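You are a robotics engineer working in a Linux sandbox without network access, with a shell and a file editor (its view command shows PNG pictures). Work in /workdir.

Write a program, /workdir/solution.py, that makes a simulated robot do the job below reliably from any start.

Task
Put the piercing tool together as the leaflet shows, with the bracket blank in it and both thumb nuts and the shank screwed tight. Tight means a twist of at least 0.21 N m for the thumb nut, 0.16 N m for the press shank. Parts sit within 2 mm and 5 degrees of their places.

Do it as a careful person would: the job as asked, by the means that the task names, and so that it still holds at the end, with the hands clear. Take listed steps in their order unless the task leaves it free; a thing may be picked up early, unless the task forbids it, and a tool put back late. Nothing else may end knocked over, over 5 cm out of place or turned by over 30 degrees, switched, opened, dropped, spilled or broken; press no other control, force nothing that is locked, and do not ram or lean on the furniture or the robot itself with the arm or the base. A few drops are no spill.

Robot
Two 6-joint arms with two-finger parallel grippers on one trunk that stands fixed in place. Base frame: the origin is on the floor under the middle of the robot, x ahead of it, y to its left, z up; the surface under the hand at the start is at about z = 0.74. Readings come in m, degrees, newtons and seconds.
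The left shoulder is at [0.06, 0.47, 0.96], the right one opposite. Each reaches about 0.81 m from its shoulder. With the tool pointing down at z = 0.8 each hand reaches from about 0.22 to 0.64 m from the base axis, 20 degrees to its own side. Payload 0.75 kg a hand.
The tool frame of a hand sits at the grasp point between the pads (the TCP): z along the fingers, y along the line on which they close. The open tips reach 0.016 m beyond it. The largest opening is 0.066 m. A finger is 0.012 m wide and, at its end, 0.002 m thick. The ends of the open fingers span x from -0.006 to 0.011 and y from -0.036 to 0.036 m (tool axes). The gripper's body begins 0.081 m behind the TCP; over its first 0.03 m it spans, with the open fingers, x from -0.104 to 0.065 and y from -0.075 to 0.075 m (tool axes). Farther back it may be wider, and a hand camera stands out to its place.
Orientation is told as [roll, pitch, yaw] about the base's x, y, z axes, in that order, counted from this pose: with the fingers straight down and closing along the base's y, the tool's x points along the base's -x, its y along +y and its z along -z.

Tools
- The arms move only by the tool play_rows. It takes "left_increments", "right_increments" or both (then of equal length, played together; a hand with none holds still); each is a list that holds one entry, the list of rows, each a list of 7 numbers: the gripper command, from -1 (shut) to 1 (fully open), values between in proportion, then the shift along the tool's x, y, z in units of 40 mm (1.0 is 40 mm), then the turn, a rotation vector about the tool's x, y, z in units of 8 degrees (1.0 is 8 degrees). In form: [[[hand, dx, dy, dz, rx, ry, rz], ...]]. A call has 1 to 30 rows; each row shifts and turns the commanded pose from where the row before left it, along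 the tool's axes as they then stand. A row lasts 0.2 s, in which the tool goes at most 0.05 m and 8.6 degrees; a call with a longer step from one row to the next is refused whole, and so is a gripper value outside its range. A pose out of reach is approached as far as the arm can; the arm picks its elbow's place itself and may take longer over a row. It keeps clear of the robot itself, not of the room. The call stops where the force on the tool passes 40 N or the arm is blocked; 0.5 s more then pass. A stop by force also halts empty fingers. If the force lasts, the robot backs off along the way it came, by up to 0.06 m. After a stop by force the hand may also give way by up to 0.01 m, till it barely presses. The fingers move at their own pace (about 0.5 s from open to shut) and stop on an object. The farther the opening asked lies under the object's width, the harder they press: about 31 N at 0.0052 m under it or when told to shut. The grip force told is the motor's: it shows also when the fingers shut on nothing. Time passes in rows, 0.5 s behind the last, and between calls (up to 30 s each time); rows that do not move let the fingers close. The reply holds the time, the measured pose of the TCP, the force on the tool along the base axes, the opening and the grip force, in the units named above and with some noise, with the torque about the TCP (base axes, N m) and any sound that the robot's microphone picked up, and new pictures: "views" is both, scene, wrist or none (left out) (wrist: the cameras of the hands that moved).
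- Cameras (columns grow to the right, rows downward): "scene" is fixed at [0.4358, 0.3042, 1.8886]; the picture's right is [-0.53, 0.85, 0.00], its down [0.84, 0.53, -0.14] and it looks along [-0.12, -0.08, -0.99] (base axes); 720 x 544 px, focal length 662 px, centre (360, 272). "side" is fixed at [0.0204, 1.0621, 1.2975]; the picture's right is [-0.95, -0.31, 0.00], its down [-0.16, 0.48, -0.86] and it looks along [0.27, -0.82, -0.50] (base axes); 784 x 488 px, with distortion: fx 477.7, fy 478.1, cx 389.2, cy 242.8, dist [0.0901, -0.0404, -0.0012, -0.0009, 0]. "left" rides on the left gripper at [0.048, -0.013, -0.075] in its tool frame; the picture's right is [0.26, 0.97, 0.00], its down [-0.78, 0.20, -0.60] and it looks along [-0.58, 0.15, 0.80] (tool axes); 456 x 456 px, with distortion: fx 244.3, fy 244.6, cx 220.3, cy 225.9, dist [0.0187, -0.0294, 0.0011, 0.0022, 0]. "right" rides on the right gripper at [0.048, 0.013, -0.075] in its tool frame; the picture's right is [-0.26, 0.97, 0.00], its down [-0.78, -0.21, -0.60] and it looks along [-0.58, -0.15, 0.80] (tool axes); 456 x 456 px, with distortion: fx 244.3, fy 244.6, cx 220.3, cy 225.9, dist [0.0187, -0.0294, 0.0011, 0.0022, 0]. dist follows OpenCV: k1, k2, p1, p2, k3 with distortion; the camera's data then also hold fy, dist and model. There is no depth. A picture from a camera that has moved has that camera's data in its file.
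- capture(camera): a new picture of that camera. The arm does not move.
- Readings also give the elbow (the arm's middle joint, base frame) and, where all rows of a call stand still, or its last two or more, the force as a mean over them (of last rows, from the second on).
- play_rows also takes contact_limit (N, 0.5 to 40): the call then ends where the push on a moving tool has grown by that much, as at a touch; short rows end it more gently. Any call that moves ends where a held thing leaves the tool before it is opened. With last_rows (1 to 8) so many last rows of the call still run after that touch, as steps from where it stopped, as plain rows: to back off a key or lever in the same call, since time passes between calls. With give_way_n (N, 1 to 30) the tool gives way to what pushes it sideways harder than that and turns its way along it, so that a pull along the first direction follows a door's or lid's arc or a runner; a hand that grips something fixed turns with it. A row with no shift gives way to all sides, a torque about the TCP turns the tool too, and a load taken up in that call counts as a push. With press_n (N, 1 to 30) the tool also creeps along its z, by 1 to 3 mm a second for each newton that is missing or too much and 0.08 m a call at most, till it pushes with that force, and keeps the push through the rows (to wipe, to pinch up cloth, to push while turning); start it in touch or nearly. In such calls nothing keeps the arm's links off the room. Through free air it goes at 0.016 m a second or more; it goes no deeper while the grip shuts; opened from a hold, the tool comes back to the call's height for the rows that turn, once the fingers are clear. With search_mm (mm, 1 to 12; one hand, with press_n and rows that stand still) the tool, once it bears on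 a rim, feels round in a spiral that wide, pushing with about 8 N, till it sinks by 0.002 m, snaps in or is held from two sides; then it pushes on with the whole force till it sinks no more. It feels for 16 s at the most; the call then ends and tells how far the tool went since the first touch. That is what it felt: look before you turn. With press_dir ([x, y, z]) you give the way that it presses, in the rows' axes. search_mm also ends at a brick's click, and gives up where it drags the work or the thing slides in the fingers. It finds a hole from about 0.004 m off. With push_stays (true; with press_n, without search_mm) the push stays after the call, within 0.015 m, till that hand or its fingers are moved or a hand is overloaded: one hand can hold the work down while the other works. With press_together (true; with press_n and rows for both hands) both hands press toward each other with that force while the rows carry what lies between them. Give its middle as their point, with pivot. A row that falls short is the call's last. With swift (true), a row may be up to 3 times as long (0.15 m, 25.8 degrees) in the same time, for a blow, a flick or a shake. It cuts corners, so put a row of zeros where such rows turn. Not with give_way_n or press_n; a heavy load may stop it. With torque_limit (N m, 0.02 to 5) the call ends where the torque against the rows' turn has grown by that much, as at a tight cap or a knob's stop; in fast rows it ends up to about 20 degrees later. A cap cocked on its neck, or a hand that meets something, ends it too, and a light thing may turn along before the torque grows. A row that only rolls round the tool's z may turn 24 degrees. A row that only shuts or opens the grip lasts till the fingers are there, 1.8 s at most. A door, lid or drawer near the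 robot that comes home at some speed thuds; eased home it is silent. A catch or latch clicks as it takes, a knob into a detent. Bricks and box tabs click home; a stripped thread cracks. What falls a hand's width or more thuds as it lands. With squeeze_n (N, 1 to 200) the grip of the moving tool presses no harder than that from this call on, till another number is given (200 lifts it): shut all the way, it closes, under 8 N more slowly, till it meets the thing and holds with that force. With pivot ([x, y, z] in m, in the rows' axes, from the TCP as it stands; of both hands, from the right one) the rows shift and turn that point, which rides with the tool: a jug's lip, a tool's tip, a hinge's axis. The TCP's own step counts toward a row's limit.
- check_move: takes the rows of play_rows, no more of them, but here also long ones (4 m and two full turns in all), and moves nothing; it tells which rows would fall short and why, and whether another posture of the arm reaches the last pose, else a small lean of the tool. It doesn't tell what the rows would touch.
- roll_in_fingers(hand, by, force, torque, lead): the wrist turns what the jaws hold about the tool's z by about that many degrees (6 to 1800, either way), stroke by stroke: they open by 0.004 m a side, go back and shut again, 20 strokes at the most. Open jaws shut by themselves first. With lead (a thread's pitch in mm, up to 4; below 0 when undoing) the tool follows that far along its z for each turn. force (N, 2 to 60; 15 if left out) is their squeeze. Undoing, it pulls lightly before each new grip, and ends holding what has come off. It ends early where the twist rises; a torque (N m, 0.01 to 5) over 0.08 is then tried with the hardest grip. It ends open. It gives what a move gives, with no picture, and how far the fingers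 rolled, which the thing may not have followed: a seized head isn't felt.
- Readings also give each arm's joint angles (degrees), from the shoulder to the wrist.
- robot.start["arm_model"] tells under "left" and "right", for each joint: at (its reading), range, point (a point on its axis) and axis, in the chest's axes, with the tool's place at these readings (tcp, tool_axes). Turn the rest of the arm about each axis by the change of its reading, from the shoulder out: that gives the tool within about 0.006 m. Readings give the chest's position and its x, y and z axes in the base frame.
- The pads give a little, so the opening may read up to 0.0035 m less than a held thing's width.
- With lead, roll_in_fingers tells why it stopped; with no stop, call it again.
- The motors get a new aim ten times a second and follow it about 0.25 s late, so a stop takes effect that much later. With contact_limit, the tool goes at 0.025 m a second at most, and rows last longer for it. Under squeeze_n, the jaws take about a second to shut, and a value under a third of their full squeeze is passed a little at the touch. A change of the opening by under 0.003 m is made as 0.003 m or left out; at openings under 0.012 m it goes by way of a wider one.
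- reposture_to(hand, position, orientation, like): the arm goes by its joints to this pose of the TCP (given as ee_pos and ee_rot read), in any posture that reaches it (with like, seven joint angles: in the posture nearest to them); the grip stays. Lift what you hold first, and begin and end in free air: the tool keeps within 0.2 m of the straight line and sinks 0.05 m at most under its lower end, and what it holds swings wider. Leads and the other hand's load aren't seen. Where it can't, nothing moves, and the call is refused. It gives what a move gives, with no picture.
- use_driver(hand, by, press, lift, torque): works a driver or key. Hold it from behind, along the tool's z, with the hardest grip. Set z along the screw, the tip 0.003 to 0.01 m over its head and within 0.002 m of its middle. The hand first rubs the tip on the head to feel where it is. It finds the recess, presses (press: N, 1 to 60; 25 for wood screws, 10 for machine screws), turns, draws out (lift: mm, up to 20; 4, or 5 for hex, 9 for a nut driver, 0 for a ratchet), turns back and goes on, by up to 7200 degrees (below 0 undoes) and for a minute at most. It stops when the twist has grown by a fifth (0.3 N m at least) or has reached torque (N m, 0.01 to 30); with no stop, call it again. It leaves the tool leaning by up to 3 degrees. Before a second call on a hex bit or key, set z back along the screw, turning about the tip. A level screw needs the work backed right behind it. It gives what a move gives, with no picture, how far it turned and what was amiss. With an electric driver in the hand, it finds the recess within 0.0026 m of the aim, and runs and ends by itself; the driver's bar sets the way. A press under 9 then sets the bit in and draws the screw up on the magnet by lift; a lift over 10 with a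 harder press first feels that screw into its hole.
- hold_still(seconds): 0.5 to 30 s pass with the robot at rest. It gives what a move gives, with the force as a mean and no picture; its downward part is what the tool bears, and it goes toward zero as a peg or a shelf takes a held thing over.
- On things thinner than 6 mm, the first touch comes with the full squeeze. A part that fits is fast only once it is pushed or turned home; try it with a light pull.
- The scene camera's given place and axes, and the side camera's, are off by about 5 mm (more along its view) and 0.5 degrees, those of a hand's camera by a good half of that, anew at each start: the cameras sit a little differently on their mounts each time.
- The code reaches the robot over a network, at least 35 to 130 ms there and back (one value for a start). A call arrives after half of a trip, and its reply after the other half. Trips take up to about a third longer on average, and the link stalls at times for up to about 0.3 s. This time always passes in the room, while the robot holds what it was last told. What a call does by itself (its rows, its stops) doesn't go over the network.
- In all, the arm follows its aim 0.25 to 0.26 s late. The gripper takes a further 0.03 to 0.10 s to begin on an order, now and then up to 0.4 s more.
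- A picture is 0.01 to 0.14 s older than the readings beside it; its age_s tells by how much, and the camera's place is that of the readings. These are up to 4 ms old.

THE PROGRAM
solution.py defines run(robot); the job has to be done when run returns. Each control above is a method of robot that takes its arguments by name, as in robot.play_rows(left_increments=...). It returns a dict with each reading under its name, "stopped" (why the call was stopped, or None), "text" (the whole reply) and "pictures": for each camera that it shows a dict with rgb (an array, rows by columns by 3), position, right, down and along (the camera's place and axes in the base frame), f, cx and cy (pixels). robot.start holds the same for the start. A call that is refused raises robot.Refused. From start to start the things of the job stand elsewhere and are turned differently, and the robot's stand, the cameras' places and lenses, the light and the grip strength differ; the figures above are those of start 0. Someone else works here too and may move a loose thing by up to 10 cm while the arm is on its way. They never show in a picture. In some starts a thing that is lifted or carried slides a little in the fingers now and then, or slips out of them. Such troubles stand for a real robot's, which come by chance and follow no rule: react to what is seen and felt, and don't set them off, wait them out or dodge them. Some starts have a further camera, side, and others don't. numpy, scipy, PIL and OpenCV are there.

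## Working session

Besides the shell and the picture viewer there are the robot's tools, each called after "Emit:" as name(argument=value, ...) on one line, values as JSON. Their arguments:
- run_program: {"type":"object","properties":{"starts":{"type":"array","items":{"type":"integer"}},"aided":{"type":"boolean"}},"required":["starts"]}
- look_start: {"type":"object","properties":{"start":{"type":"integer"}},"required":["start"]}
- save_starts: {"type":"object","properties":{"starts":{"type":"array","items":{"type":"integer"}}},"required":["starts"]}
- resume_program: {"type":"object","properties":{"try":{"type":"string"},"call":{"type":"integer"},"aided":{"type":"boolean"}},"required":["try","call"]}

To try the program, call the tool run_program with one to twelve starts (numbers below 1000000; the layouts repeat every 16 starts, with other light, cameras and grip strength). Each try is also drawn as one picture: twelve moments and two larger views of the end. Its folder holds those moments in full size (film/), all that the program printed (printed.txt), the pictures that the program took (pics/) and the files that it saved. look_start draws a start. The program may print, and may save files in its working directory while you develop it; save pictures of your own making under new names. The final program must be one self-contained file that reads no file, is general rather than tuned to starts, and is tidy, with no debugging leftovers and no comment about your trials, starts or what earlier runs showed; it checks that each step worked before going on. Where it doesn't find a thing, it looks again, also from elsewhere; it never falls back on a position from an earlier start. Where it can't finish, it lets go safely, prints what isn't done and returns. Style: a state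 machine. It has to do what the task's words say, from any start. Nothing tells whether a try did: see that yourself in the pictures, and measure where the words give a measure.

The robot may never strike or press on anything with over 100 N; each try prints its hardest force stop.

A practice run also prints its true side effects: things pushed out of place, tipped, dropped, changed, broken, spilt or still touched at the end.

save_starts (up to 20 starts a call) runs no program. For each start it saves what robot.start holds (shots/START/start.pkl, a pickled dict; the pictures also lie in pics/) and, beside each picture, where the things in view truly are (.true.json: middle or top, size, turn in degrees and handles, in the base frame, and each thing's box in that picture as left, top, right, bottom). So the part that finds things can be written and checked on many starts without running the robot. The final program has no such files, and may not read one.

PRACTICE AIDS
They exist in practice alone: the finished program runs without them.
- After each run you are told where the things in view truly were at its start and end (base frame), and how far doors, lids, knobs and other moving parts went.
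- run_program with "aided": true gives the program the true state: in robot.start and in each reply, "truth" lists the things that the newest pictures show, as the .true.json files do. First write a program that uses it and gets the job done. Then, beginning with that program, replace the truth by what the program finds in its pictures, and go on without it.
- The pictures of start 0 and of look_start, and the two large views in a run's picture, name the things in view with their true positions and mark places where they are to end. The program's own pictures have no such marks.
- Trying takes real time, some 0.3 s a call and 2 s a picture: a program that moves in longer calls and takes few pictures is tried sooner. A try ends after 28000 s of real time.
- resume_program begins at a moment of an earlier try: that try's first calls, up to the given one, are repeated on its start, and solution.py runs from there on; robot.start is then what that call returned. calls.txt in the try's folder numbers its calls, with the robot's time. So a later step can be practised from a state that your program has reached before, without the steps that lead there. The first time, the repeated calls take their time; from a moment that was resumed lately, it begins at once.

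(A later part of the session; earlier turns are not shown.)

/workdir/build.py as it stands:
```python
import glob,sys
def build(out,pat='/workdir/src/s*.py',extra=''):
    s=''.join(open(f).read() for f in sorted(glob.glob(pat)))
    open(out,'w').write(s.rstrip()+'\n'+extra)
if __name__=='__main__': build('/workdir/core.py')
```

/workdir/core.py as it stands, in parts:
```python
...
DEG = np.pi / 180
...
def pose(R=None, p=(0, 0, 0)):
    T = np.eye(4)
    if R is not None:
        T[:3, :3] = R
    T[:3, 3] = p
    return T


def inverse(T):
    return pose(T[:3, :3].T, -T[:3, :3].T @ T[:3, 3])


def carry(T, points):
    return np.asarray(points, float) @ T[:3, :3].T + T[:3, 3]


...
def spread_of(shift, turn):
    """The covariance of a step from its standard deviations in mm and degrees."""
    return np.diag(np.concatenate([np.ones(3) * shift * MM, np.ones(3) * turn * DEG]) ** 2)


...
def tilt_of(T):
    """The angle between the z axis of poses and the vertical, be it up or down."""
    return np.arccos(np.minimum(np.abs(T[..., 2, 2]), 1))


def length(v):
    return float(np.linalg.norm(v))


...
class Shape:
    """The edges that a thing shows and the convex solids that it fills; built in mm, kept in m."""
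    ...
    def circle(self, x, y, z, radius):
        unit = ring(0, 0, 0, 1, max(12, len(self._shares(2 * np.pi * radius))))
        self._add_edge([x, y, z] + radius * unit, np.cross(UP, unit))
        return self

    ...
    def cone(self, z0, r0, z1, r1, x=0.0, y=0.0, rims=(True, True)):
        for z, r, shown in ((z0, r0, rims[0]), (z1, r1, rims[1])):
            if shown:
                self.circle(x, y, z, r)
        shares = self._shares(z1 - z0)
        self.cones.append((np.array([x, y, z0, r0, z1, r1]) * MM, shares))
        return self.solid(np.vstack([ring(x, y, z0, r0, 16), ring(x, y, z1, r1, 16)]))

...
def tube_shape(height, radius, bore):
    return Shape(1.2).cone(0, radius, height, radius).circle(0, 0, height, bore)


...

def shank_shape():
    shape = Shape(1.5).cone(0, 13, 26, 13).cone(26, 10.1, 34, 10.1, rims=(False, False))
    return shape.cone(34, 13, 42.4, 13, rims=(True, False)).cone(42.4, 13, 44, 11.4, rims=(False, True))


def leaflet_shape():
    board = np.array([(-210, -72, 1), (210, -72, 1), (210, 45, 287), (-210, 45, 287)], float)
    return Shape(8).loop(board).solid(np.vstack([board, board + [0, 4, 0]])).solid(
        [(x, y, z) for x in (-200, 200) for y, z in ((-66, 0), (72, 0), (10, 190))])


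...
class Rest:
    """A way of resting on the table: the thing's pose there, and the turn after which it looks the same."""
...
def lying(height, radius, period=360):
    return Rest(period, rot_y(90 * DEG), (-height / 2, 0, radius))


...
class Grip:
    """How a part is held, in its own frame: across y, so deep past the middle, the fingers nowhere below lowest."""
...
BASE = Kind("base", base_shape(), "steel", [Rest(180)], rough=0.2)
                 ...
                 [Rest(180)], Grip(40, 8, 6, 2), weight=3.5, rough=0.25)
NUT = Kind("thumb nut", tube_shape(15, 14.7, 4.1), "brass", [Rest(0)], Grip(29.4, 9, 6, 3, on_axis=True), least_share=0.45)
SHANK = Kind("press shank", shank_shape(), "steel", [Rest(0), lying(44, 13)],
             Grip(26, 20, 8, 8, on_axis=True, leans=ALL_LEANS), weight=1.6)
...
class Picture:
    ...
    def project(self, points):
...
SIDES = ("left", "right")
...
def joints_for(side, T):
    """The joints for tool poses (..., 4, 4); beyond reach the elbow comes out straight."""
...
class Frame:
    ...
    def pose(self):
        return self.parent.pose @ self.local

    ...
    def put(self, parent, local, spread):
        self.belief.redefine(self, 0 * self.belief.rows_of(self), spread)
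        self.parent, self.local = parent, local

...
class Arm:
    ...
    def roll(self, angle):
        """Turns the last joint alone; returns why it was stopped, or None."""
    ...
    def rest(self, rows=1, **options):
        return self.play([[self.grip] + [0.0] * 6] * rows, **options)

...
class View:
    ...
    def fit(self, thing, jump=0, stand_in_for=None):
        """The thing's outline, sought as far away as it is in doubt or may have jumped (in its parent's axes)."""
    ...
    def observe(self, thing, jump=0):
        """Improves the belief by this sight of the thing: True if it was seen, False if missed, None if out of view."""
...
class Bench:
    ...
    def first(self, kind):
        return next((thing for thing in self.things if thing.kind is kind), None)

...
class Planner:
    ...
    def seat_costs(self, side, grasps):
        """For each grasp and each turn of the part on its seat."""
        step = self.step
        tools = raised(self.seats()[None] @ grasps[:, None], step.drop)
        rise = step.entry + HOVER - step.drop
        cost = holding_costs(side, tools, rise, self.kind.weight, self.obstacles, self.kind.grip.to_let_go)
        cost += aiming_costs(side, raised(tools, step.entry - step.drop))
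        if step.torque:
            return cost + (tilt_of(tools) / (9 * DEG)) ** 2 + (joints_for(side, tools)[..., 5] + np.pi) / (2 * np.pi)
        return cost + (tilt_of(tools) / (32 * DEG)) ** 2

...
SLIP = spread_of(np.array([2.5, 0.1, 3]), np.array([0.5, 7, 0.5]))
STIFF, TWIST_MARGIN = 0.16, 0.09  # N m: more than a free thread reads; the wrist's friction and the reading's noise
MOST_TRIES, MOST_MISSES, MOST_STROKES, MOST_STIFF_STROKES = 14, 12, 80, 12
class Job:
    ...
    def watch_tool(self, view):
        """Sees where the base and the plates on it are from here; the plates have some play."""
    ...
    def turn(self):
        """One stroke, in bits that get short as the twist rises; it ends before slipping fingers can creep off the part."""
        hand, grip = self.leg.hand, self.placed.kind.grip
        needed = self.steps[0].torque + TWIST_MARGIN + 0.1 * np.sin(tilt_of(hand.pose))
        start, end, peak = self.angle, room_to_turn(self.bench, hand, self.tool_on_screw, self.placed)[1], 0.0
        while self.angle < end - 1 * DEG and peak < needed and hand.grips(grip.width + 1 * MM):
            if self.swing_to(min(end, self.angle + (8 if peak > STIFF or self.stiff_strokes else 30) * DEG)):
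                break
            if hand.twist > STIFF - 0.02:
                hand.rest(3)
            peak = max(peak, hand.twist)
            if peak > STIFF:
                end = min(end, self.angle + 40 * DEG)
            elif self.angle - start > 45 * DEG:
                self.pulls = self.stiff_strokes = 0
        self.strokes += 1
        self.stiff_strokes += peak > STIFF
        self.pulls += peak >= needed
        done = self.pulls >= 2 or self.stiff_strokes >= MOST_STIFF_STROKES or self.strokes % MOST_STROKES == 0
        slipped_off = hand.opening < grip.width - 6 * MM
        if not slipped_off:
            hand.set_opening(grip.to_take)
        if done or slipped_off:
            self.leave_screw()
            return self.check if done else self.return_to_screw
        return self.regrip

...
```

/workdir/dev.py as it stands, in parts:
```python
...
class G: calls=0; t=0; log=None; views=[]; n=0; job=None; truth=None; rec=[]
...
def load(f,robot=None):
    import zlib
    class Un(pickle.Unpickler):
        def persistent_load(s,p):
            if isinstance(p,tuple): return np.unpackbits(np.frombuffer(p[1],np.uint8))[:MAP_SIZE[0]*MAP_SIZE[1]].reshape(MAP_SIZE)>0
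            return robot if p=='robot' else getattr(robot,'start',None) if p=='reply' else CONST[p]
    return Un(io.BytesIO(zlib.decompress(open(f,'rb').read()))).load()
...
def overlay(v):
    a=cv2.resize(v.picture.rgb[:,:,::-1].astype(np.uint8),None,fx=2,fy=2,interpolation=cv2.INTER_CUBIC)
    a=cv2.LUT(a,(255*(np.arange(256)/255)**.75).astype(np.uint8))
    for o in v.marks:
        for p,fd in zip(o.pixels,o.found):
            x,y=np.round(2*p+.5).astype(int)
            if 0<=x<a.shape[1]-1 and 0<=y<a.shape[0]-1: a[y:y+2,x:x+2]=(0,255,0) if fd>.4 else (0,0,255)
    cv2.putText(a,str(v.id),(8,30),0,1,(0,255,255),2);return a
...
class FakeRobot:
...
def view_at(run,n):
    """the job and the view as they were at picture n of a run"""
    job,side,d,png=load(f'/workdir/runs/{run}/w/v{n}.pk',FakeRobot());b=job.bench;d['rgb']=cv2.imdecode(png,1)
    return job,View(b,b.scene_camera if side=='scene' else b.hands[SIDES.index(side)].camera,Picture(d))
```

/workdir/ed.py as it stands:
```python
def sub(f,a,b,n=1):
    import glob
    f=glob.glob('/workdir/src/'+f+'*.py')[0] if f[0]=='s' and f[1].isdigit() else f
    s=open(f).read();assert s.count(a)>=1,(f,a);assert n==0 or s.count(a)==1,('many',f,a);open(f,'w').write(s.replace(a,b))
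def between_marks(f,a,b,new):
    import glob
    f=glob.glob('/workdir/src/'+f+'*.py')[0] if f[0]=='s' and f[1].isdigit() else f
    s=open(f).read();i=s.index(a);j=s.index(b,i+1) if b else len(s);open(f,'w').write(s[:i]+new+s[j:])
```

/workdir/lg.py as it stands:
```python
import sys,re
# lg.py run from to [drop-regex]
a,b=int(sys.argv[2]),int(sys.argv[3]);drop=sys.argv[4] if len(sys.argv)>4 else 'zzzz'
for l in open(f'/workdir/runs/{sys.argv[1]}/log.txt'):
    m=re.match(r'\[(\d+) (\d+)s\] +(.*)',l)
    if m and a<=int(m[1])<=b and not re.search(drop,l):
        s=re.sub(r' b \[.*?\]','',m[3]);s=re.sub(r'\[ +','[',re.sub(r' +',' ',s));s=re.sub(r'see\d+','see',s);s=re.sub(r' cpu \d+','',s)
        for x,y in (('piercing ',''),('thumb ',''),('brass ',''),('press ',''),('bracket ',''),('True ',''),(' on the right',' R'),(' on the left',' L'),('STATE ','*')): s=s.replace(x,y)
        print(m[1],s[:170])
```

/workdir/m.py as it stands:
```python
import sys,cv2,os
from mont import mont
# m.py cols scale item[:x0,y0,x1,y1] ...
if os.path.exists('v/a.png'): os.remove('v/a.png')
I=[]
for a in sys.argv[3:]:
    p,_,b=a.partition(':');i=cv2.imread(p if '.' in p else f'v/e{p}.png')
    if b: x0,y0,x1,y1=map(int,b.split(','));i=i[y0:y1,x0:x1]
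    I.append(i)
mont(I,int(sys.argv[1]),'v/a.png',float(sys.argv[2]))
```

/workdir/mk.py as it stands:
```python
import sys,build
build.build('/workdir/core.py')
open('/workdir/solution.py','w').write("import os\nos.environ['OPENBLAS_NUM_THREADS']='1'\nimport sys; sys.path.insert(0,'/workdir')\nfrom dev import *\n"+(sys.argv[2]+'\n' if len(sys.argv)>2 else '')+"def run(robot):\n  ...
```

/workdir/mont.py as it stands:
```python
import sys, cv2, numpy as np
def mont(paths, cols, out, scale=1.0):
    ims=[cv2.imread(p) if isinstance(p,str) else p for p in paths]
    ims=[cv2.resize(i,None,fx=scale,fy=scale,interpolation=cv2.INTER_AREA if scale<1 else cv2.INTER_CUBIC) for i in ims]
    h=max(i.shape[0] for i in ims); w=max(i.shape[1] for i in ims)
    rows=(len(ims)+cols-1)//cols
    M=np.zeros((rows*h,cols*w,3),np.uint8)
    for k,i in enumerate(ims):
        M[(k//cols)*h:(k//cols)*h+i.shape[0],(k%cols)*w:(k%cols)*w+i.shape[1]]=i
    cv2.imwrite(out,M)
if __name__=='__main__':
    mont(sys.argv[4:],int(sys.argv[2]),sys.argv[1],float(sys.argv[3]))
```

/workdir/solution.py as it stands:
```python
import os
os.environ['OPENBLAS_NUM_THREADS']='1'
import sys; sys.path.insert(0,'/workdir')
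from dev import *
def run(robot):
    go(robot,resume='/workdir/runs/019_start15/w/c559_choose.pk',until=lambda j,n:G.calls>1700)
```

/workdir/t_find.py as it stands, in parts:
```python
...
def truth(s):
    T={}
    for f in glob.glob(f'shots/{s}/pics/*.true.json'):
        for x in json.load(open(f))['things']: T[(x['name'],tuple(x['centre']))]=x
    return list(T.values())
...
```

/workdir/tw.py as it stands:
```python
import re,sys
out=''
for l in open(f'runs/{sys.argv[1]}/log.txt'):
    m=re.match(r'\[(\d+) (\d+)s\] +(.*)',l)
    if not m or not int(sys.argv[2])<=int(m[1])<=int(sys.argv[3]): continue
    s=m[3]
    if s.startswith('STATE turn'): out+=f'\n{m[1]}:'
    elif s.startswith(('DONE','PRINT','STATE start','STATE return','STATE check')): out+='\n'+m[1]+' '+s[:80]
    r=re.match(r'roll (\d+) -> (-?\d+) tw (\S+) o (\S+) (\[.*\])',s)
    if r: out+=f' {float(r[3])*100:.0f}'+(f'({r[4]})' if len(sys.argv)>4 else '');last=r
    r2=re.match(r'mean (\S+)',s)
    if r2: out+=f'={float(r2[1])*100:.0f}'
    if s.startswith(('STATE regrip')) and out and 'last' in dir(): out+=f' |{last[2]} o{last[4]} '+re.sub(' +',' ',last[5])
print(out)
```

```bash
cd /workdir && python tw.py 020_start15 559 1702 | cut -c1-150; python lg.py 020_start15 559 1702 "move|see|grip |roll|mean|truth|turn|regrip|line_up|insert|bring|lift" | cut -c1-130
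```

```text
603 STATE start_thread thumb nut on the right cpu 4
603: 7 |10 o29.1 [-0.6 -0.2 2.5]
611: 5 |10 o27.2 [-0.8 -0.1 1.4]
619: 12 |10 o29.1 [ 1. -0. -1.3]
627: 7 |10 o27.2 [0.4 0.3 0.6]
635: 2 |10 o29.1 [0.1 0.2 0.2]
643: 6 |10 o27.2 [-0.9 0.4 -1.5]
650: 5 |10 o29.1 [-0.9 0.3 0. ]
657: 11 |10 o28.3 [ 0.1 0.1 -1.4]
664: 5 |10 o27.2 [-0.8 0. -0.4]
672: 7 |10 o29.1 [ 0.6 0.3 -1. ]
680: 4 |10 o27.2 [-0.1 0.3 0.4]
690: 4 |10 o29.1 [-0.2 0.1 -0.5]
697: 6 |10 o28.3 [ 0.5 0.1 -0.2]
704: 5 |10 o27.2 [-2.9 0. 1.7]
711: 3 |10 o29.1 [0.7 0.2 2. ]
718: 4 |10 o27.2 [0.6 0.2 0.4]
726: 5 |10 o29.1 [ 1.2 0.3 -1.7]
734: 6 |10 o28.3 [ 0.6 0.2 -1.6]
742: 6 |10 o28.6 [ 0.3 0.3 -0.2]
750: 14 |10 o29.1 [0.8 0.3 1.1]
757: 5 |10 o27.2 [ 1.1 -0. -1.7]
765: 8 |10 o29.1 [ 0.3 -0. -2.1]
772: 7 |10 o27.2 [ 1.5 0.1 -1.1]
780: 6 |10 o29.1 [-0. 0.3 -1.5]
787: 2 |10 o28.3 [-0.7 -0.1 1.3]
795: 3 |10 o27.7 [-0.9 0. -0.8]
804: 5 |10 o29.1 [-0. -0. -0.3]
812: 6 |10 o27.2 [ 0.2 0.1 -0.9]
819: 3 |10 o29.1 [ 1.3 0. -0.9]
828: 8 |10 o28.0 [ 0.7 0.2 -1.9]
835: 5 |10 o28.6 [ 1.2 -0. -0.8]
844: 8 |10 o28.8 [-1.6 -0. 2.1]
852: 9 |10 o27.2 [ 1. -0. -1.2]
859: 5 |10 o29.1 [-0.4 -0.1 -0.3]
867: 11 |20 o27.4 [ 2.3 -0. -2.2]
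874: 7 |20 o29.1 [ 1.1 0. -0.9]
881: 7 |20 o28.3 [ 1.8 -0.1 2. ]
890: 5 |20 o27.2 [-2.3 0.2 2.2]
899: 5 |20 o29.1 [ 1.5 -0.2 -0.6]
907: 1 |20 o27.2 [-1.9 -0.2 0.8]
915: 9 |20 o28.6 [-1.2 -0.5 1.7]
922: 10 |20 o29.1 [ 1.1 -0.1 -0.2]
929: -1 |20 o27.2 [0.9 0. 0.2]
942: 2 |20 o28.8 [ 0. 0.1 -2.1]
950: 10 |20 o28.8 [ 0.8 -0.2 -1.7]
957: 10 |20 o27.4 [ 1.9 -0. -0.7]
966: 4 |20 o29.1 [-0. -0.1 -0.3]
973: 0 |20 o27.4 [-3.2 -0.2 -0.7]
980: 10 |20 o28.6 [-0.1 -0.1 0.4]
987: 6 |20 o29.1 [-1.1 -0.4 1.4]
995: 9 |20 o27.2 [ 3.3 -0.2 -0.4]
1003: 6 |20 o28.8 [ 1.3 -0.1 -1.8]
1012: 4 |20 o28.8 [ 0.8 -0.1 -1. ]
1020: 4 |20 o27.2 [ 0.6 -0.2 2.2]
1031: 4 |20 o29.1 [ 0.6 -0.3 -1.2]
1039: 6 |20 o28.8 [ 0.2 -0.1 1.7]
1046: 7 |20 o27.2 [-1.3 0. 1.7]
1055: 6 |20 o29.1 [-1.2 -0.2 0.4]
1067: 8 |20 o28.6 [ 0.2 -0.1 -0.6]
1075: 9 |20 o27.2 [-0.6 -0.1 -0.9]
1083: 7 |20 o29.1 [ 0. -0.1 -2.1]
1091: 6 |20 o28.6 [-0.6 -0.2 -1.6]
1099: 10 |20 o27.2 [-1.8 -0.1 0.2]
1109: 5 |20 o29.1 [ 0.2 -0.1 -0.7]
1116: 4 |20 o27.2 [-0.1 -0.2 1.8]
1124: 7 |20 o28.8 [-1.6 -0.3 -1.1]
1131: 8 |20 o28.8 [-0.6 -0.3 -0.1]
1138: 5 |20 o27.2 [ 0.9 -0.2 -0.4]
1145: 2 |20 o29.1 [-0.2 -0.1 -2.1]
1153: 6 |20 o28.6 [ 1.5 -0.2 -2. ]
1162: 11 |20 o27.4 [ 1.1 -0.2 -1.9]
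1169: 1 |20 o29.1 [ 1.3 -0.3 -1.7]
1176: 7 |20 o27.2 [-1.6 -0.3 -1.2]
1183: 6 |20 o28.8 [-0.5 0.1 0.5]
1191: 8 |20 o29.1 [-0.1 -0.1 -1.2]
1199: 4 |20 o27.2 [-0.6 -0.2 -0.1]
1207: 8 |20 o28.8 [ 0.2 -0.3 -1.4]
1215: 3 |20 o28.8 [-0.4 0. -0.2]
1225: 10 |20 o27.2 [-1.5 -0. 1.2]
1236: 6
1239 STATE check thumb nut on the right cpu 29
1243 STATE return_to_screw thumb nut on the right cpu 30 |20 o29.1 [-0.3 -0.2 -1.4]
1262: 7 |20 o27.2 [-3.5 -0.2 1. ]
1273: 12 |20 o28.6 [ 0.9 -0.1 -2.3]
1281: 3 |20 o29.1 [-0.4 -0.1 0.2]
1291: 5 |20 o27.2 [-0.8 -0. 0.9]
1299: 7 |20 o28.8 [-1.8 -0.3 1. ]
1309: 7 |20 o28.8 [ 0.1 0.2 -1.1]
1319: 33=24 |20 o28.8 [-3.5 0.3 1.4]
1330: -2 38=26 28=21 29=23 |20 o28.6 [-2.4 0.1 -1.3]
1343: -12 35=22 43=27 35=25 |20 o28.6 [-1.9 0.3 2.1]
1357: 2 25=17 31=19 31=23 |20 o27.7 [-4.9 0.4 -1.9]
1374: 8 20=14 37=27 34=25 |20 o28.3 [-1.3 0.3 -2.2]
1388: -3 15=11 32=20 35=27 |20 o27.7 [-4.4 0.4 0.1]
1403: 8 10 44=33 |14 o27.4 [-0.9 0.3 -1.7]
1416: 11 15=14 33=24 25=21 |20 o27.7 [-4.5 0.6 -1.8]
1431: 11 2 43=32 38=29 |20 o28.0 [-1.7 0.4 -0.8]
1444: 9 3 45=32
1450 STATE check thumb nut on the right cpu 35
1452 DONE thumb nut on the right tries 2 misses 1 strokes 96 [-0.   0.8 -1.6] tilt 0.
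1512 STATE start_thread thumb nut on the left cpu 40
1512: 0 3 9 4 4 8 1 7 7 5 5 |310 o27.2 [-0.3 -0.5 4.3]
1531: 10 6 8 9 9 9 6 6 0 7 2 |310 o27.2 [-0. -0.3 -1.6]
1548: 11 6 2 6 10 8 6 10 8 9 1 |310 o27.2 [-1.3 -0.3 -1.1]
1567: 9 6 5 9 8 4 3 5 8 9 6 |310 o27.2 [-1. -0.4 -0.2]
1584: 11 12 5 10 6 3 -0 3 9 1 2 |310 o27.2 [ 1. -0.4 -0.4]
1602: 6 8 9 8 9 9 7 6 3 5 7 |310 o27.2 [-0.1 -0.3 -0.6]
1619: 9 11 7 8 7 7 9 9 9 11 7 |310 o27.2 [-0.3 -0.3 -1.1]
1636: 5 7 9 8 7 3 6 11 40=29 38=34 |268 o27.7 [-2.4 0.2 -1.2]
1655: 35=30
1659 STATE check thumb nut on the left cpu 42
1661 DONE thumb nut on the left tries 3 misses 0 strokes 9 [ 0.5 -0.3 -2.5] tilt 0.1
559 *choose nut R
561 survey561 0.3s + - 
561 plan nut(264,-244) 0.0s right lean 10 cost 4.4 stop None
561 *pick nut R
589 *back_off nut R
589 touch nut -0.9
603 *start_thread nut R
1239 *check nut R
1450 *check nut R
1452 DONE nut R tries 2 misses 1 strokes 96 [-0. 0.8 -1.6] tilt 0.6
1452 *choose nut L
1455 survey1455 0.3s + - 
1455 *search nut L
1457 survey1457 0.1s + nut(694,-221) - 
1457 *choose nut L
1459 survey1459 0.2s + - 
1459 plan nut(694,-221) 0.3s right lean 38 cost 8.2 stop (0, array([237., -68., 0.]))
1459 *pick nut L
1473 *set_down nut L
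1482 *choose nut L
1485 survey1485 0.1s + - 
1485 plan nut(238,-67) 0.0s left lean -0 cost 1.1 stop None
1485 *pick nut L
1512 *start_thread nut L
1659 *check nut L
1661 DONE nut L tries 3 misses 0 strokes 9 [0.5 -0.3 -2.5] tilt 0.1
1661 *choose shank
1663 survey1663 0.1s + - 
1663 plan shank/(346,-352,24) 1.0s right lean -50 cost 8.7 stop (0, array([237., -68., 0.]))
1663 *pick shank
1678 *set_down shank
1686 *choose shank
1689 survey1689 0.1s + - 
1689 plan shank(239,-67) 0.0s left lean -0 cost 0.7 stop None
1689 *pick shank
```

```bash
cd /workdir && python lg.py 020_start15 575 603 "base|plate" | cut -c1-110;python lg.py 020_start15 1490 1512 "base|plate|move" | cut -c1-110;  R=runs/020_start15/w; ls $R | grep "^o" | sort -V | tail -22 | tr '\n' ' '
```

```text
575 move r 327.1 off [-4.5 0.1 -3.4 -0. 0.5 0.1] F [-1.2 -2.8 -0.1] 
575 *line_up nut R
577 see nut 0.83 n356 d0.6 [0.5 -0.1 -0.5 0.3 1.4 0.1]
577 truth tilt 3 mine 0.1 err [0.2 -4.1 -1.2] ('ref', array([0.7, -4.2, 0. ]))
578 move r 4.9 off [-1.3 2.7 1.3 0.5 -0.4 -0.1] F [-4.7 -6.2 -1.2] 
579 move r 3.2 off [0.6 2.4 0.1 0.5 -0.3 -0.2] F [1.4 2.7 0.9] 
580 move r 2.4 off [0.2 -1. 0.1 -0.2 0.1 -0.2] F [-1.3 -1.4 -1.2] 
581 move r 1.1 off [0.4 -1.2 1.4 -0.3 -0.1 -0.3] F [-3.7 -5.3 -2. ] 
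582 move r 1.8 off [-0.2 -0.3 -0.2 -0.1 0. 0. ] F [-3.1 -2.8 0.7] 
583 see nut 0.83 n344 d0.9 [0.1 -0.2 -0.2 0.5 0.2 0.1]
583 truth tilt 3 mine 0.4 err [-0.2 -4.4 -1.2] ('ref', array([0.7, -4.2, 0. ]))
583 *insert nut R
584 move r 3.0 off [-0.4 1. 1.4 0.2 0.1 0.1] F [0.8 1.4 -0.3] 
585 move r 4.5 off [0.2 1.3 3.2 0.3 0. 0.1] F [1.8 3.1 1.3] 
586 move r 4.9 off [-0.2 0.8 4.6 0.1 0.1 0.1] F [-1.8 -1.5 1.5] 
587 move r 6.2 off [-0.1 0.9 6. 0.1 0.1 0.1] F [0.8 1.9 5. ] 
588 move r 7.6 off [1.1 1.9 7.3 0.7 -0.1 0.2] F [2.6 3.4 6.6] 
589 see nut 0.81 n342 d1.2 [-0.1 -0.1 -0.5 0.7 -1.9 0.2]
589 truth tilt 1 mine 1.0 err [-0. -3.9 -1.4] ('ref', array([0.7, -4.2, 0. ]))
589 *back_off nut R
589 touch nut -0.9
590 move r 6.4 off [0.2 -0.1 -0.2 -0.4 0.2 -0.1] F [-0.6 -0.5 -2.8] 
590 *line_up nut R
591 see nut 0.82 n345 d0.8 [-0. -0.1 -0.4 0.5 -1.3 0.2]
591 truth tilt 1 mine 1.4 err [0.5 -3.9 -0.6] ('ref', array([0.7, -4.2, -0. ]))
592 move r 3.9 off [2.2 -2.2 0.2 0.2 0.4 -0. ] F [5.5 7.6 -0.9] 
593 move r 3.1 off [-0.3 0.3 -0.6 0.2 0.1 0.3] F [0.9 1.5 -0.8] 
594 move r 0.5 off [-0.5 0.3 0.1 0. 0.1 0.3] F [-1.5 -2.1 -1.2] 
595 move r 0.6 off [-0.3 0.1 0.1 0. 0.1 0. ] F [-2.7 -3.6 -2.4] 
596 see nut 0.81 n345 d1.0 [-0. -0.1 -0.2 0.6 -0.9 0.2]
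596 truth tilt 2 mine 0.7 err [0.8 -3.7 -0.7] ('ref', array([0.7, -4.2, -0. ]))
596 *insert nut R
597 move r 3.1 off [-0.7 1.5 3.3 0.3 0.2 -0. ] F [0.5 -0.5 -0.1] 
598 move r 6.6 off [-1.1 0.6 -0.6 0.2 0.3 0.1] F [1.3 3.8 -1.3] 
599 move r 2.2 off [-0.2 0.1 -1.3 -0.1 -0.1 0.2] F [-4.1 -4.8 0.2] 
600 see nut 0.82 n342 d0.7 [0. -0.1 -0.2 0.4 -0.7 0.1]
600 truth tilt 3 mine 0.2 err [0.5 -4. -1.3] ('ref', array([0.7, -4.2, -0. ]))
601 move r 3.0 off [-0.1 0.4 1.2 0. -0. -0.2] F [2.9 3.4 1.2] 
602 move r 4.2 off [-0.1 0.4 4.1 0.1 -0.1 -0.2] F [-6. -8.7 3.3] 
603 move r 6.0 off [0.1 0.6 5.9 -0. 0.2 -0.3] F [0. -1.2 5.1] 
603 *start_thread nut R
603 *turn nut R
1490 grip l 38.4 -> 38.9 0.1 
1496 see nut 0.66 n434 d1.2 [-0.3 0.2 -0.2 0.2 -0.3 -0. ]
1498 grip l 0.0 -> 27.2 20.7 
1498 *lift nut L
1501 see nut 0.62 n312 d2.5 JUMP [-3.9 0.7 2.4 -0. -5.9 0.2]
1501 truth tilt 0 mine 5.7 err [-4.2 -1.3 -2.6] ('ref', array([0.2, -7.9, 0.3]))
1501 *bring nut L
1503 *line_up nut L
1504 see nut 0.63 n307 d1.7 [-0.6 0.4 1.1 -0.4 0. -0.1]
1504 truth tilt 5 mine 0.6 err [1.3 -3.2 -3.8] ('ref', array([0.2, -7.8, 0.3]))
1507 see nut 0.63 n307 d0.8 [-0.7 0.2 0.9 -0.3 -0.8 -0.1]
1507 truth tilt 6 mine 0.6 err [1. -2.8 -4. ] ('ref', array([-0.2, -7.8, 0.4]))
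1507 *insert nut L
1510 see nut 0.65 n304 d0.5 [-0.4 0.1 0.6 0. -0.2 -0. ]
1510 truth tilt 6 mine 0.2 err [1.4 -2.2 -4.3] ('ref', array([-0.2, -7.8, 0.4]))
1512 *start_thread nut L
1512 *turn nut L
o1496.jpg o1501.jpg o1504.jpg o1507.jpg o1510.jpg o1527.jpg o1546.jpg o1563.jpg o1582.jpg o1599.jpg o1617.jpg o1634.jpg o1652.jpg o1661.jpg o1663.jpg o1666.jpg o1673.jpg o1678.jpg o1680.jpg o1689.jpg o1693.jpg o1701.jpg 
```

```bash
cd /workdir && R=runs/020_start15/w; python m.py 3 1.1 $R/o1496.jpg:290,230,630,570 $R/o1501.jpg:290,230,630,570 $R/o1510.jpg:290,230,630,570 $R/o600.jpg:290,230,630,570 $R/o1661.jpg:290,130,630,470 $R/o1701.jpg:290,230,630,570
```

```text
(no output)
```

View /workdir/v/a.png

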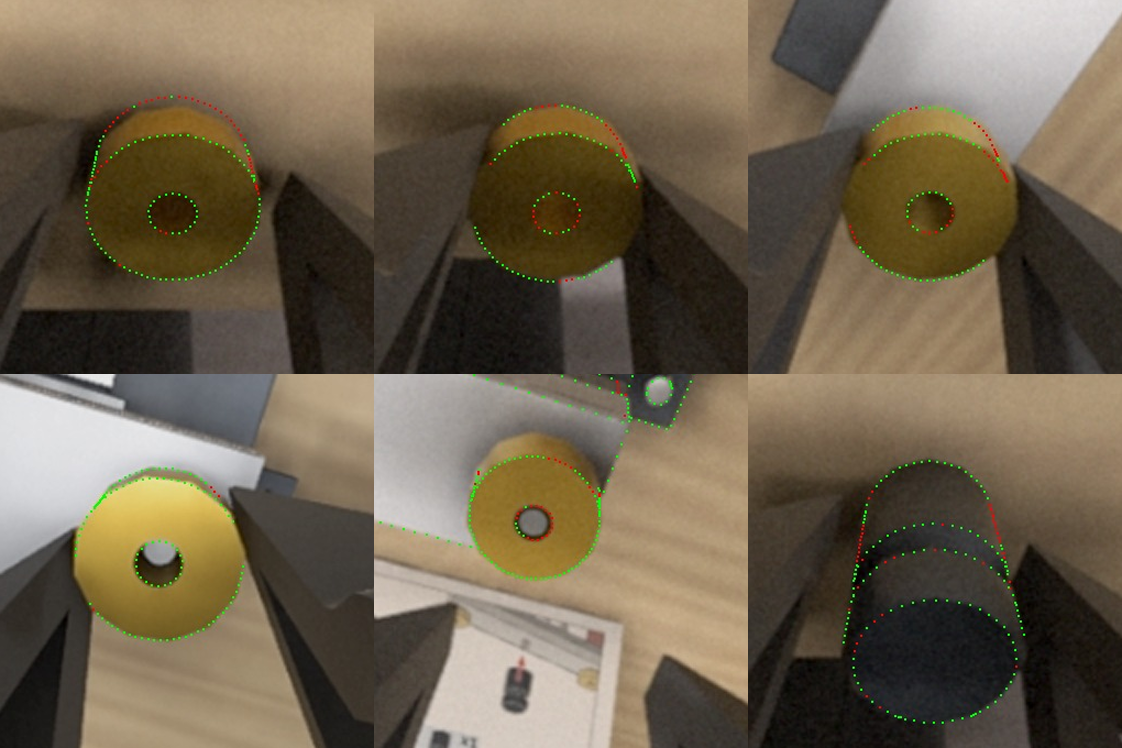

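```bash
cd /workdir && cat > t_x.py <<'E'
import build; build.build('core.py')
from dev import *
from mont import mont
import re
R=[]
for run in ('020_start15','018_start15','011_start15','010_start7','011_start0'):
  for f in glob.glob(f'runs/{run}/w/v*.pk')[:400]:
    n=int(re.findall(r'v(\d+).pk',f)[0])
    try: job,side,d,png=load(f,FakeRobot())
    except Exception as e: continue
    if side=='scene': continue
    b=job.bench;c=b.hands[SIDES.index(side)].camera.pose
    for t in b.things:
        if t.kind is NUT and not isinstance(t.parent,Hand):
            p=carry(inverse(c),t.middle);e=c[:3,3]-t.middle
            if p[2]>0 and abs(p[0]/p[2])<.8 and -.85<p[1]/p[2]<.1 and length(p)<.25: R.append((np.degrees(np.arcsin(e[2]/length(e)))+100*length(p),run,n,p,d))
R.sort(key=lambda r:r[0]);I=[]
for s,run,n,p,d in R[:8]:
    job,v=view_at(run,n);u=v.picture.project(p).astype(int);h=int(.03*244/p[2]);a=np.pad(v.picture.rgb,((99,99),(99,99),(0,0)))[u[1]+99-h:u[1]+99+h,u[0]+99-h:u[0]+99+h,::-1]
    I.append(cv2.resize((255*(a/255)**.7).astype(np.uint8),(280,280),interpolation=cv2.INTER_CUBIC));print(run,n,round(s-100*length(p)),round(length(p)*1e3))
mont(I,4,'v/a.png',1)
E
python t_x.py
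```

```text
020_start15 1243 45 130
020_start15 1652 57 98
020_start15 1563 57 99
020_start15 1546 58 98
020_start15 1634 58 97
020_start15 1617 58 98
020_start15 1599 59 97
020_start15 1496 59 98
```

View /workdir/v/a.png

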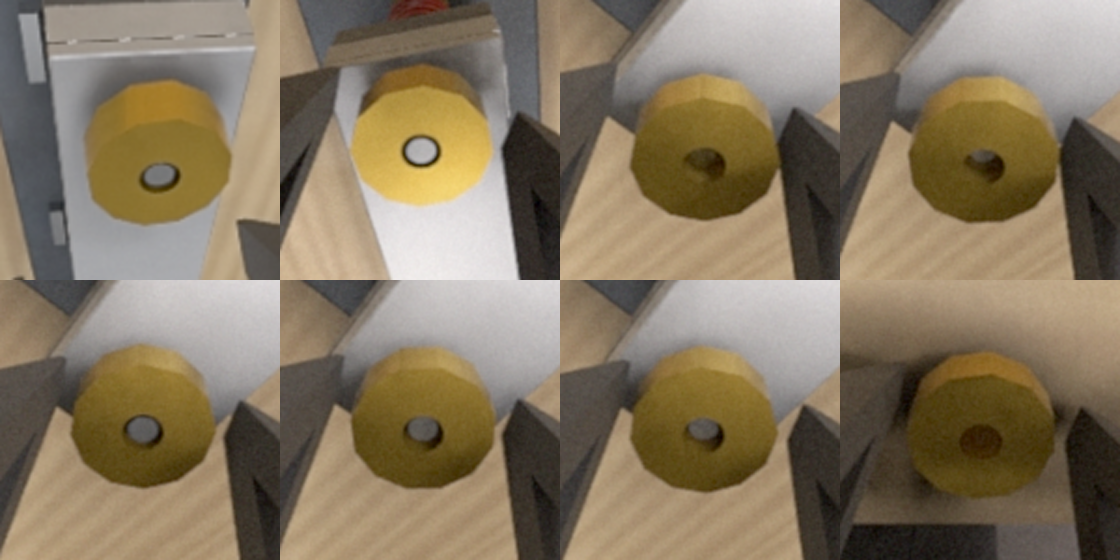

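```bash
cd /workdir && cat > t_x.py <<'E'
import build; build.build('core.py')
from dev import *
G.log=None
import dev; dev.log=lambda *a:None
V=[]
for run,n in [('020_start15',n) for n in (1452,1652,1661,1412,1427,1439,1496,1673)]+[('019_start15',n) for n in (1105,1120,1145,1148,1157,571)]:
    c=[k for k in range(n-2,n+3) if os.path.exists(f'runs/{run}/w/v{k}.pk')]
    if not c: continue
    job,v=view_at(run,c[0]);b=job.bench;job.watch_tool(v)
    for t in b.things:
        if t.kind is NUT:
            if t.parent is b.first(BASE): t.put(t.parent,pose(p=(np.sign(t.local[0,3])*.084,0,.101)),spread_of(np.array([.4,.4,.15]),.2))
            o=v.fit(t)
            if o and o.spans.sum()>150: V.append((v,t,c[0]))
print([n for *_,n in V])
def score(p):
    z0,z1,r,bore=p;NUT.shape=Shape(1.2).cone(z0,r,z1,r).circle(0,0,z1,bore).cone(0,7,z0,7,rims=(False,False));NUT.roughness=spread_of(.05,.1)
    O=[v.fit(t) for v,t,n in V];return np.mean([o.merit if o else 0 for o in O]),O
p=np.array([3.5,15,14.7,4.1])
for it in range(2):
  for k,st in enumerate((.5,.5,.1,.1)):
    c=[(score(p+np.eye(4)[k]*st*j)[0],j) for j in range(-4,5)];p=p+np.eye(4)[k]*st*max(c)[1];print(k,np.round([x[0] for x in c],2).tolist(),p)
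print([round(o.share,2) for o in score(p)[1]])
E
python t_x.py; python - <<'E'
from t_find import truth
print([x for x in truth(0) if x['name'] in('thumb nut',)][0])
E
```

```text
[1452, 1652, 1652, 1661, 1411, 1427, 1441, 1496, 1105, 1120, 1145, 1148, 1157, 571]
0 [0.63, 0.64, 0.65, 0.67, 0.69, 0.71, 0.74, 0.76, 0.76] [ 5.5 15.  14.7  4.1]
1 [0.67, 0.72, 0.75, 0.78, 0.76, 0.73, 0.66, 0.56, 0.5] [ 5.5 14.5 14.7  4.1]
2 [0.71, 0.75, 0.78, 0.78, 0.78, 0.75, 0.71, 0.66, 0.6] [ 5.5 14.5 14.6  4.1]
3 [0.78, 0.78, 0.78, 0.78, 0.78, 0.78, 0.77, 0.75, 0.74] [ 5.5 14.5 14.6  4.1]
0 [0.76, 0.79, 0.8, 0.8, 0.78, 0.76, 0.73, 0.71, 0.69] [ 5.  14.5 14.6  4.1]
1 [0.61, 0.66, 0.72, 0.78, 0.8, 0.79, 0.75, 0.69, 0.59] [ 5.  14.5 14.6  4.1]
2 [0.68, 0.73, 0.77, 0.8, 0.8, 0.79, 0.75, 0.71, 0.66] [ 5.  14.5 14.6  4.1]
3 [0.79, 0.79, 0.79, 0.8, 0.8, 0.8, 0.79, 0.78, 0.76] [ 5.  14.5 14.6  4.1]
[0.83, 0.84, 0.82, 0.73, 0.82, 0.84, 0.85, 0.77, 0.73, 0.78, 0.84, 0.91, 0.83, 0.82]
{'name': 'thumb nut', 'centre': [0.301, -0.044, 0.747], 'size': [0.03, 0.03, 0.015], 'yaw': 138.0, 'tilt': 0, 'foot_top_z': [0.74, 0.755]}
```

```bash
cd /workdir && python - <<'E'
from ed import *
sub('s25','def shank_shape','''def nut_shape():
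    return Shape(1.2).cone(0, 7, 4.7, 7, rims=(False, False)).cone(4.7, 14.6, 14.6, 14.6).circle(0, 0, 14.6, 4.15)


def shank_shape''')
sub('s27','tube_shape(15, 14.7, 4.1), "brass", [Rest(0)], Grip(29.4, 9, 6, 3,','nut_shape(), "brass", [Rest(0)], Grip(29.4, 9.5, 6, 3.5,')
E
cat > t_x.py <<'E'
import build; build.build('core.py')
from dev import *
from mont import mont
import dev; dev.log=lambda *a:None
V=[]
for run,n in [('020_start15',n) for n in (1666,1673,1678,1680,1693,1701)]:
    job,v=view_at(run,n);b=job.bench;v.observe(b.first(BASE))
    for t in b.things:
        if t.kind is SHANK: V.append((v,t,n))
def score(p):
    r,a,b,g,h,c=p;SHANK.shape=Shape(1.5).cone(0,r,a,r).cone(a,g,b,g,rims=(False,False)).cone(b,r,h-c,r,rims=(True,False)).cone(h-c,r,h,r-c,rims=(False,True))
    O=[v.fit(t) for v,t,n in V];return np.mean([o.merit if o else 0 for o in O]),O
p=np.array([13,26,34,10.1,44,1.6])
for it in range(2):
  for k,st in enumerate((.15,.5,.5,.3,.5,.3)):
    c=[(score(p+np.eye(6)[k]*st*j)[0],j) for j in range(-3,4)];p=p+np.eye(6)[k]*st*max(c)[1]
    if it: print(k,np.round([x[0] for x in c],2).tolist(),p)
O=score(p)[1];print([round(o.share,2) for o in O]);I=[]
for (v,t,n),o in zip(V,O):
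    v.marks=[o];v.id=n;u=(2*o.pixels.mean(0)).astype(int);I.append(np.pad(overlay(v),((180,180),(180,180),(0,0)))[u[1]:u[1]+360,u[0]:u[0]+360])
mont(I,3,'v/a.png',1)
E
python t_x.py
```

```text
0 [0.7, 0.74, 0.75, 0.75, 0.75, 0.72, 0.68] [13.2 26.  34.  10.1 44.   1.6]
1 [0.65, 0.66, 0.69, 0.75, 0.72, 0.69, 0.68] [13.2 26.  34.  10.1 44.   1.6]
2 [0.72, 0.71, 0.73, 0.75, 0.7, 0.67, 0.66] [13.2 26.  34.  10.1 44.   1.6]
3 [0.72, 0.73, 0.74, 0.75, 0.75, 0.74, 0.73] [13.2 26.  34.  10.1 44.   1.6]
4 [0.63, 0.67, 0.7, 0.75, 0.73, 0.66, 0.64] [13.2 26.  34.  10.1 44.   1.6]
5 [0.71, 0.72, 0.75, 0.75, 0.73, 0.7, 0.68] [13.2 26.  34.  10.1 44.   1.6]
[0.85, 0.83, 0.8, 0.71, 0.7, 0.69]
```

View /workdir/v/a.png

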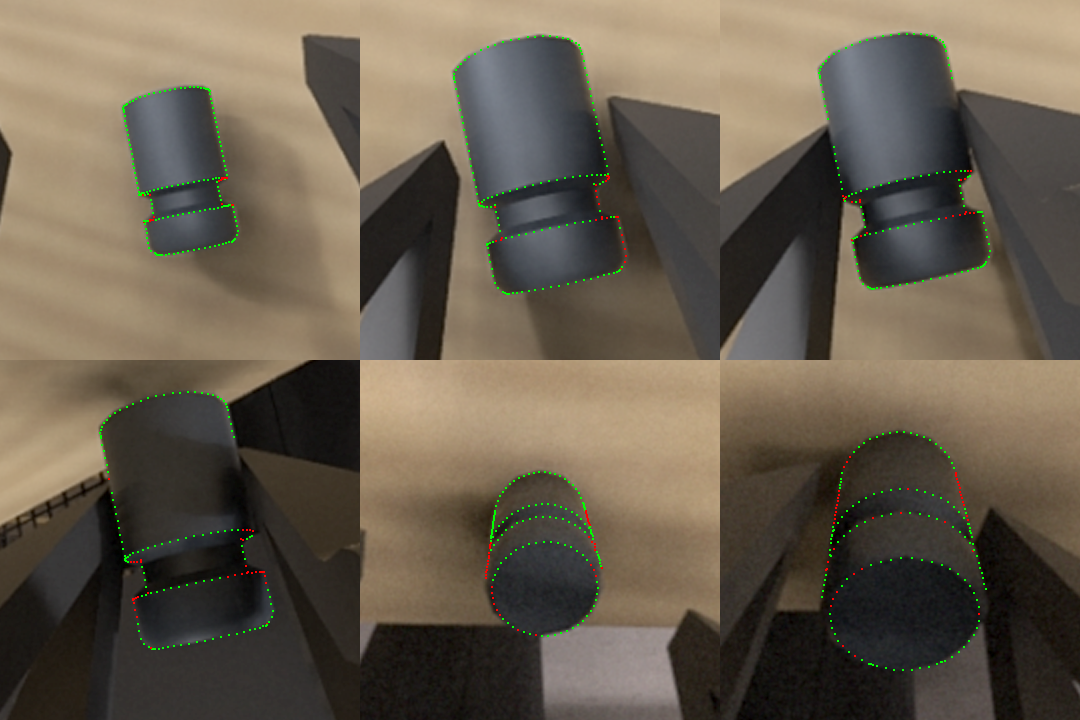

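```bash
cd /workdir && python - <<'E'
from ed import *
between_marks('s25','def shank_shape','def leaflet_shape','''def shank_shape():
    shape = Shape(1.5).cone(0, 13.2, 26, 13.2).cone(26, 10.1, 34, 10.1, rims=(False, False))
    return shape.cone(34, 13.2, 42.4, 13.2, rims=(True, False)).cone(42.4, 13.2, 44, 11.6, rims=(False, True))


''')
sub('s27','lying(44, 13)]','lying(44, 13.2)]')
sub('s65','''            return cost + (tilt_of(tools) / (9 * DEG)) ** 2 + (joints_for(side, tools)[..., 5] + np.pi) / (2 * np.pi)
''','''            cost = sum(np.roll(cost, spins_on, 1) for spins_on in (-2, 0, 2)) / 3
            cost += 4 * (tilt_of(tools) > 1 * DEG) + (joints_for(side, tools)[..., 5] + np.pi) / (2 * np.pi)
''')
sub('s80',"(8 if peak > STIFF or self.stiff_strokes else 30) * DEG","(8 if peak > STIFF or self.stiff_strokes else 20) * DEG")
sub('s80','''            if hand.twist > STIFF - 0.02:
                hand.rest(3)
            peak = max(peak, hand.twist)
''','''            if hand.twist > STIFF:
                peak = max(peak, hand.twist - 0.07)
                hand.rest(3)
                peak = max(peak, hand.twist)
''')
sub('s80',"STIFF, TWIST_MARGIN = 0.16, 0.09","STIFF, TWIST_MARGIN = 0.15, 0.075")
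E
python mk.py "resume='/workdir/runs/020_start15/w/c1686_choose.pk',until=lambda j,n:G.calls>2100 or len(j.misses)>2"; python -c "import core"
```

```text
(no output)
```

Emit:
resume_program(try="020_start15", call=1686, aided=true)

```text
start 15: the program ran to its end; ended at 2292 s after 57 calls; force stops 0; side effects: ds shank is still touched; picture: runs/021_start15/film.png
truly, at the start (base frame, m): die plate middle [0.445, 0.282, 0.759], turned -14.0 degrees; bracket blank middle [0.314, 0.532, 0.75], turned -51.0 degrees; punch plate middle [0.53, 0.516, 0.745], turned -120.0 degrees; top plate middle [0.501, -0.291, 0.753], turned -124.0 degrees; die bush middle [0.353, 0.111, 0.747], turned 179.0 degrees; brass spacer middle [0.341, 0.317, 0.75], turned -116.0 degrees; die spring middle [0.575, 0.33, 0.759], turned 171.0 degrees; piercing punch middle [0.25, -0.028, 0.745], turned -68.0 degrees; die bush middle [0.364, 0.424, 0.747], turned 49.0 degrees; brass spacer middle [0.341, 0.197, 0.75], turned 128.0 degrees; die spring middle [0.248, 0.11, 0.759], turned 63.0 degrees; piercing punch middle [0.374, -0.226, 0.745], turned 165.0 degrees; thumb nut middle [0.696, -0.215, 0.747], turned 99.0 degrees; thumb nut middle [0.262, -0.242, 0.747], turned -81.0 degrees; press shank middle [0.345, -0.349, 0.753], turned -155.0 degrees; leaflet middle [0.613, 0.045, 0.883], turned -90.0 degrees
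truly, at the end (base frame, m): die plate middle [0.435, 0.105, 0.777], turned 90.0 degrees; bracket blank middle [0.435, 0.105, 0.782], turned -90.0 degrees; punch plate middle [0.436, 0.105, 0.821], turned 90.0 degrees; top plate middle [0.435, 0.104, 0.839], turned -90.0 degrees; brass spacer middle [0.435, 0.188, 0.768], turned 3.0 degrees; brass spacer middle [0.436, 0.021, 0.768], turned 172.0 degrees; die spring middle [0.436, 0.189, 0.797], turned 82.0 degrees; thumb nut middle [0.435, 0.189, 0.848], turned -132.0 degrees; thumb nut middle [0.435, 0.021, 0.848], turned 133.0 degrees; press shank middle [0.435, 0.104, 0.87], turned -118.0 degrees; leaflet middle [0.613, 0.045, 0.883], turned -90.0 degrees
end line_up press shank calls 1743 t 2292 cpu 5
```

```bash
cd /workdir && python lg.py 021_start15 1700 1743 "base|plate|grip" | cut -c1-110
```

```text
1700 move l 3.2 off [-0.7 -0.1 1.4 -0.2 0.1 0.1] F [-2. 6.1 1.3] 
1701 move l 3.1 off [-0.1 -1.5 1.9 -0.6 0. 0.1] F [-1.2 1.6 0.9] 
1702 see shank 0.69 n625 d1.4 [-0.5 -0.1 -0.1 0.3 -0. 0. ]
1703 *lift shank
1704 move l 16.0 off [0.4 -2.1 2.1 -0.3 -0. -0.2] F [0.2 -0.9 -4.4] 
1705 see shank 0.62 n574 d0.4 [0.1 -0.1 -0. 0.5 -0. -0. ]
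1705 truth tilt 0 mine 0.6 err [-0.5 -0.9 -0.3] ('ref', array([0.1, -8.3, 0.7]))
1705 *bring shank
1707 move l 274.8 off [-1.9 3.5 -1.8 0.2 0.4 -0.3] F [0.5 0.5 0.1] 
1707 *line_up shank
1708 see shank 0.61 n571 d0.7 [-0. -0.2 0.4 0.4 0.2 -0. ]
1708 truth tilt 0 mine 0.6 err [2. -5.2 0.6] ('ref', array([0.1, -8.3, 0.7]))
1709 move l 4.1 off [0.9 -0.5 -0.3 -0.1 -0.3 -0. ] F [-1.2 1.3 -1.3] 
1710 move l 0.8 off [1. -0.7 -0.5 -0.2 -0.3 0. ] F [-4.3 5.4 -1.4] 
1711 move l 1.2 off [-0.2 0.4 0.8 0.1 0.1 -0. ] F [-2.9 2.1 -2.5] 
1712 move l 0.5 off [-0.4 0.1 0.1 0. 0.1 0.1] F [-0.9 1.3 -1.9] 
1713 see shank 0.63 n572 d0.6 [-0. -0.2 -0. 0.3 -0.1 0. ]
1713 truth tilt 0 mine 0.5 err [1.2 -4.8 0.8] ('ref', array([0.1, -8.3, 0.7]))
1713 *insert shank
1714 move l 3.0 off [0.3 -0.4 -1.1 0.1 0.2 0. ] F [-3.9 3.9 -1.7] 
1715 move l 1.9 off [0.2 -0.2 1.8 0. 0. 0. ] F [0.9 -0.7 0.6] 
1716 move l 4.1 off [0.3 -0.2 4. -0. 0. 0. ] F [4.1 -1.7 4.5] 
1717 move l 5.5 off [0.3 -0.3 5.4 -0. -0. -0. ] F [2.6 -1.2 6.2] 
1718 move l 6.9 off [0.3 -0.3 7. -0.3 -0.3 0. ] F [-5.4 6.3 6.9] 
1719 see shank 0.63 n570 d0.6 [0. 0.1 0.3 -0.3 0.2 0. ]
1719 truth tilt 0 mine 0.3 err [2. -5. 0.5] ('ref', array([0.1, -8.3, 0.7]))
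1719 *back_off shank
1719 touch shank -0.6
1720 move l 6.1 off [0.4 -0.4 -2.2 0.1 0. 0. ] F [-1.3 1.7 -2.5] 
1720 *line_up shank
1721 see shank 0.64 n580 d0.4 [0.1 -0.1 0.2 0.2 0.3 -0. ]
1721 truth tilt 0 mine 0.3 err [1.4 -5.7 0.8] ('ref', array([0.1, -8.3, 0.7]))
1722 move l 1.4 off [-0.1 -0.5 0.4 -0.1 -0. 0. ] F [0.6 0.3 -2. ] 
1723 move l 1.1 off [-1. 0.5 0.6 -0. 0.2 0.1] F [5.5 -5.1 -1.8] 
1724 move l 1.0 off [-0.5 -0. 0.3 -0. 0.1 0.1] F [-1.6 1.5 -2.4] 
1724 *insert shank
1725 move l 3.0 off [0.4 -0.3 -0.5 -0. -0.1 0. ] F [-2. 2. -1.3] 
1726 move l 2.6 off [0.5 -0.4 1.6 -0.1 -0. 0. ] F [1.9 -1.7 -1.6] 
1727 move l 4.4 off [0.7 -0.7 4.2 -0.1 -0.1 0. ] F [-5.6 5.9 3.9] 
1728 move l 5.9 off [0.7 -0.7 5.7 -0.1 -0.2 -0. ] F [2.8 -2.4 7.1] 
1729 move l 7.2 off [0.8 -0.6 7. -0.2 -0.3 -0. ] F [0.1 0.7 12.1] 
1730 see shank 0.63 n570 d0.5 [-0. 0.1 0.1 -0.3 -0. 0. ]
1730 truth tilt 0 mine 0.3 err [1.2 -5. 0.6] ('ref', array([0.1, -8.3, 0.7]))
1730 *back_off shank
1730 touch shank -0.4
1731 move l 5.8 off [0.2 -0.5 -2.3 -0. 0.1 0. ] F [0.5 -1.8 -3.1] 
1731 *line_up shank
1732 see shank 0.61 n578 d0.3 [0. 0. 0. -0.1 -0. 0. ]
1732 truth tilt 0 mine 0.4 err [1.4 -5.5 0.7] ('ref', array([0.1, -8.3, 0.7]))
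1733 move l 1.4 off [0.3 -0.1 2.6 0.1 0. -0. ] F [-3.7 1.8 -2.2] 
1734 move l 2.8 off [0.8 -0.2 2.1 -0. -0.1 0.1] F [2.5 -2.3 -1. ] 
1735 move l 2.2 off [-0.3 0.7 -0.3 0.1 0. 0.1] F [3.1 -2.3 -1.4] 
1736 move l 0.7 off [-0.2 -0.2 -0.9 0. 0. 0.1] F [0.4 -0.9 -2.2] 
1736 *insert shank
1737 move l 3.0 off [-0.2 -0. 1.5 -0.1 -0. 0.1] F [-0.7 1.7 -0.6] 
1738 move l 4.5 off [0.3 -0.2 3.6 -0.2 -0.2 0.1] F [-0.9 1.2 2.4] 
1739 move l 5.0 off [0.4 -0.2 5. -0.3 -0.3 0.1] F [-3.3 3.7 4.3] 
1740 move l 6.6 off [0.4 -0.1 6.4 -0.3 -0.4 0.1] F [1.2 -1.1 12.1] 
1741 move l 7.9 off [0.4 -0.2 7.8 -0.4 -0.5 0.1] F [-2.3 2.2 10.3] 
1742 see shank 0.64 n567 d0.9 [0. 0.1 0.2 -0.5 -0.3 -0. ]
1742 truth tilt 0 mine 0.3 err [2. -4.7 0.7] ('ref', array([0.1, -8.3, 0.7]))
1742 *back_off shank
1742 touch shank -0.3
1743 move l 5.8 off [-0.6 0.1 -5.6 -0.2 -0.1 0.1] F [0. -0.1 -16. ] 
1743 *line_up shank
```

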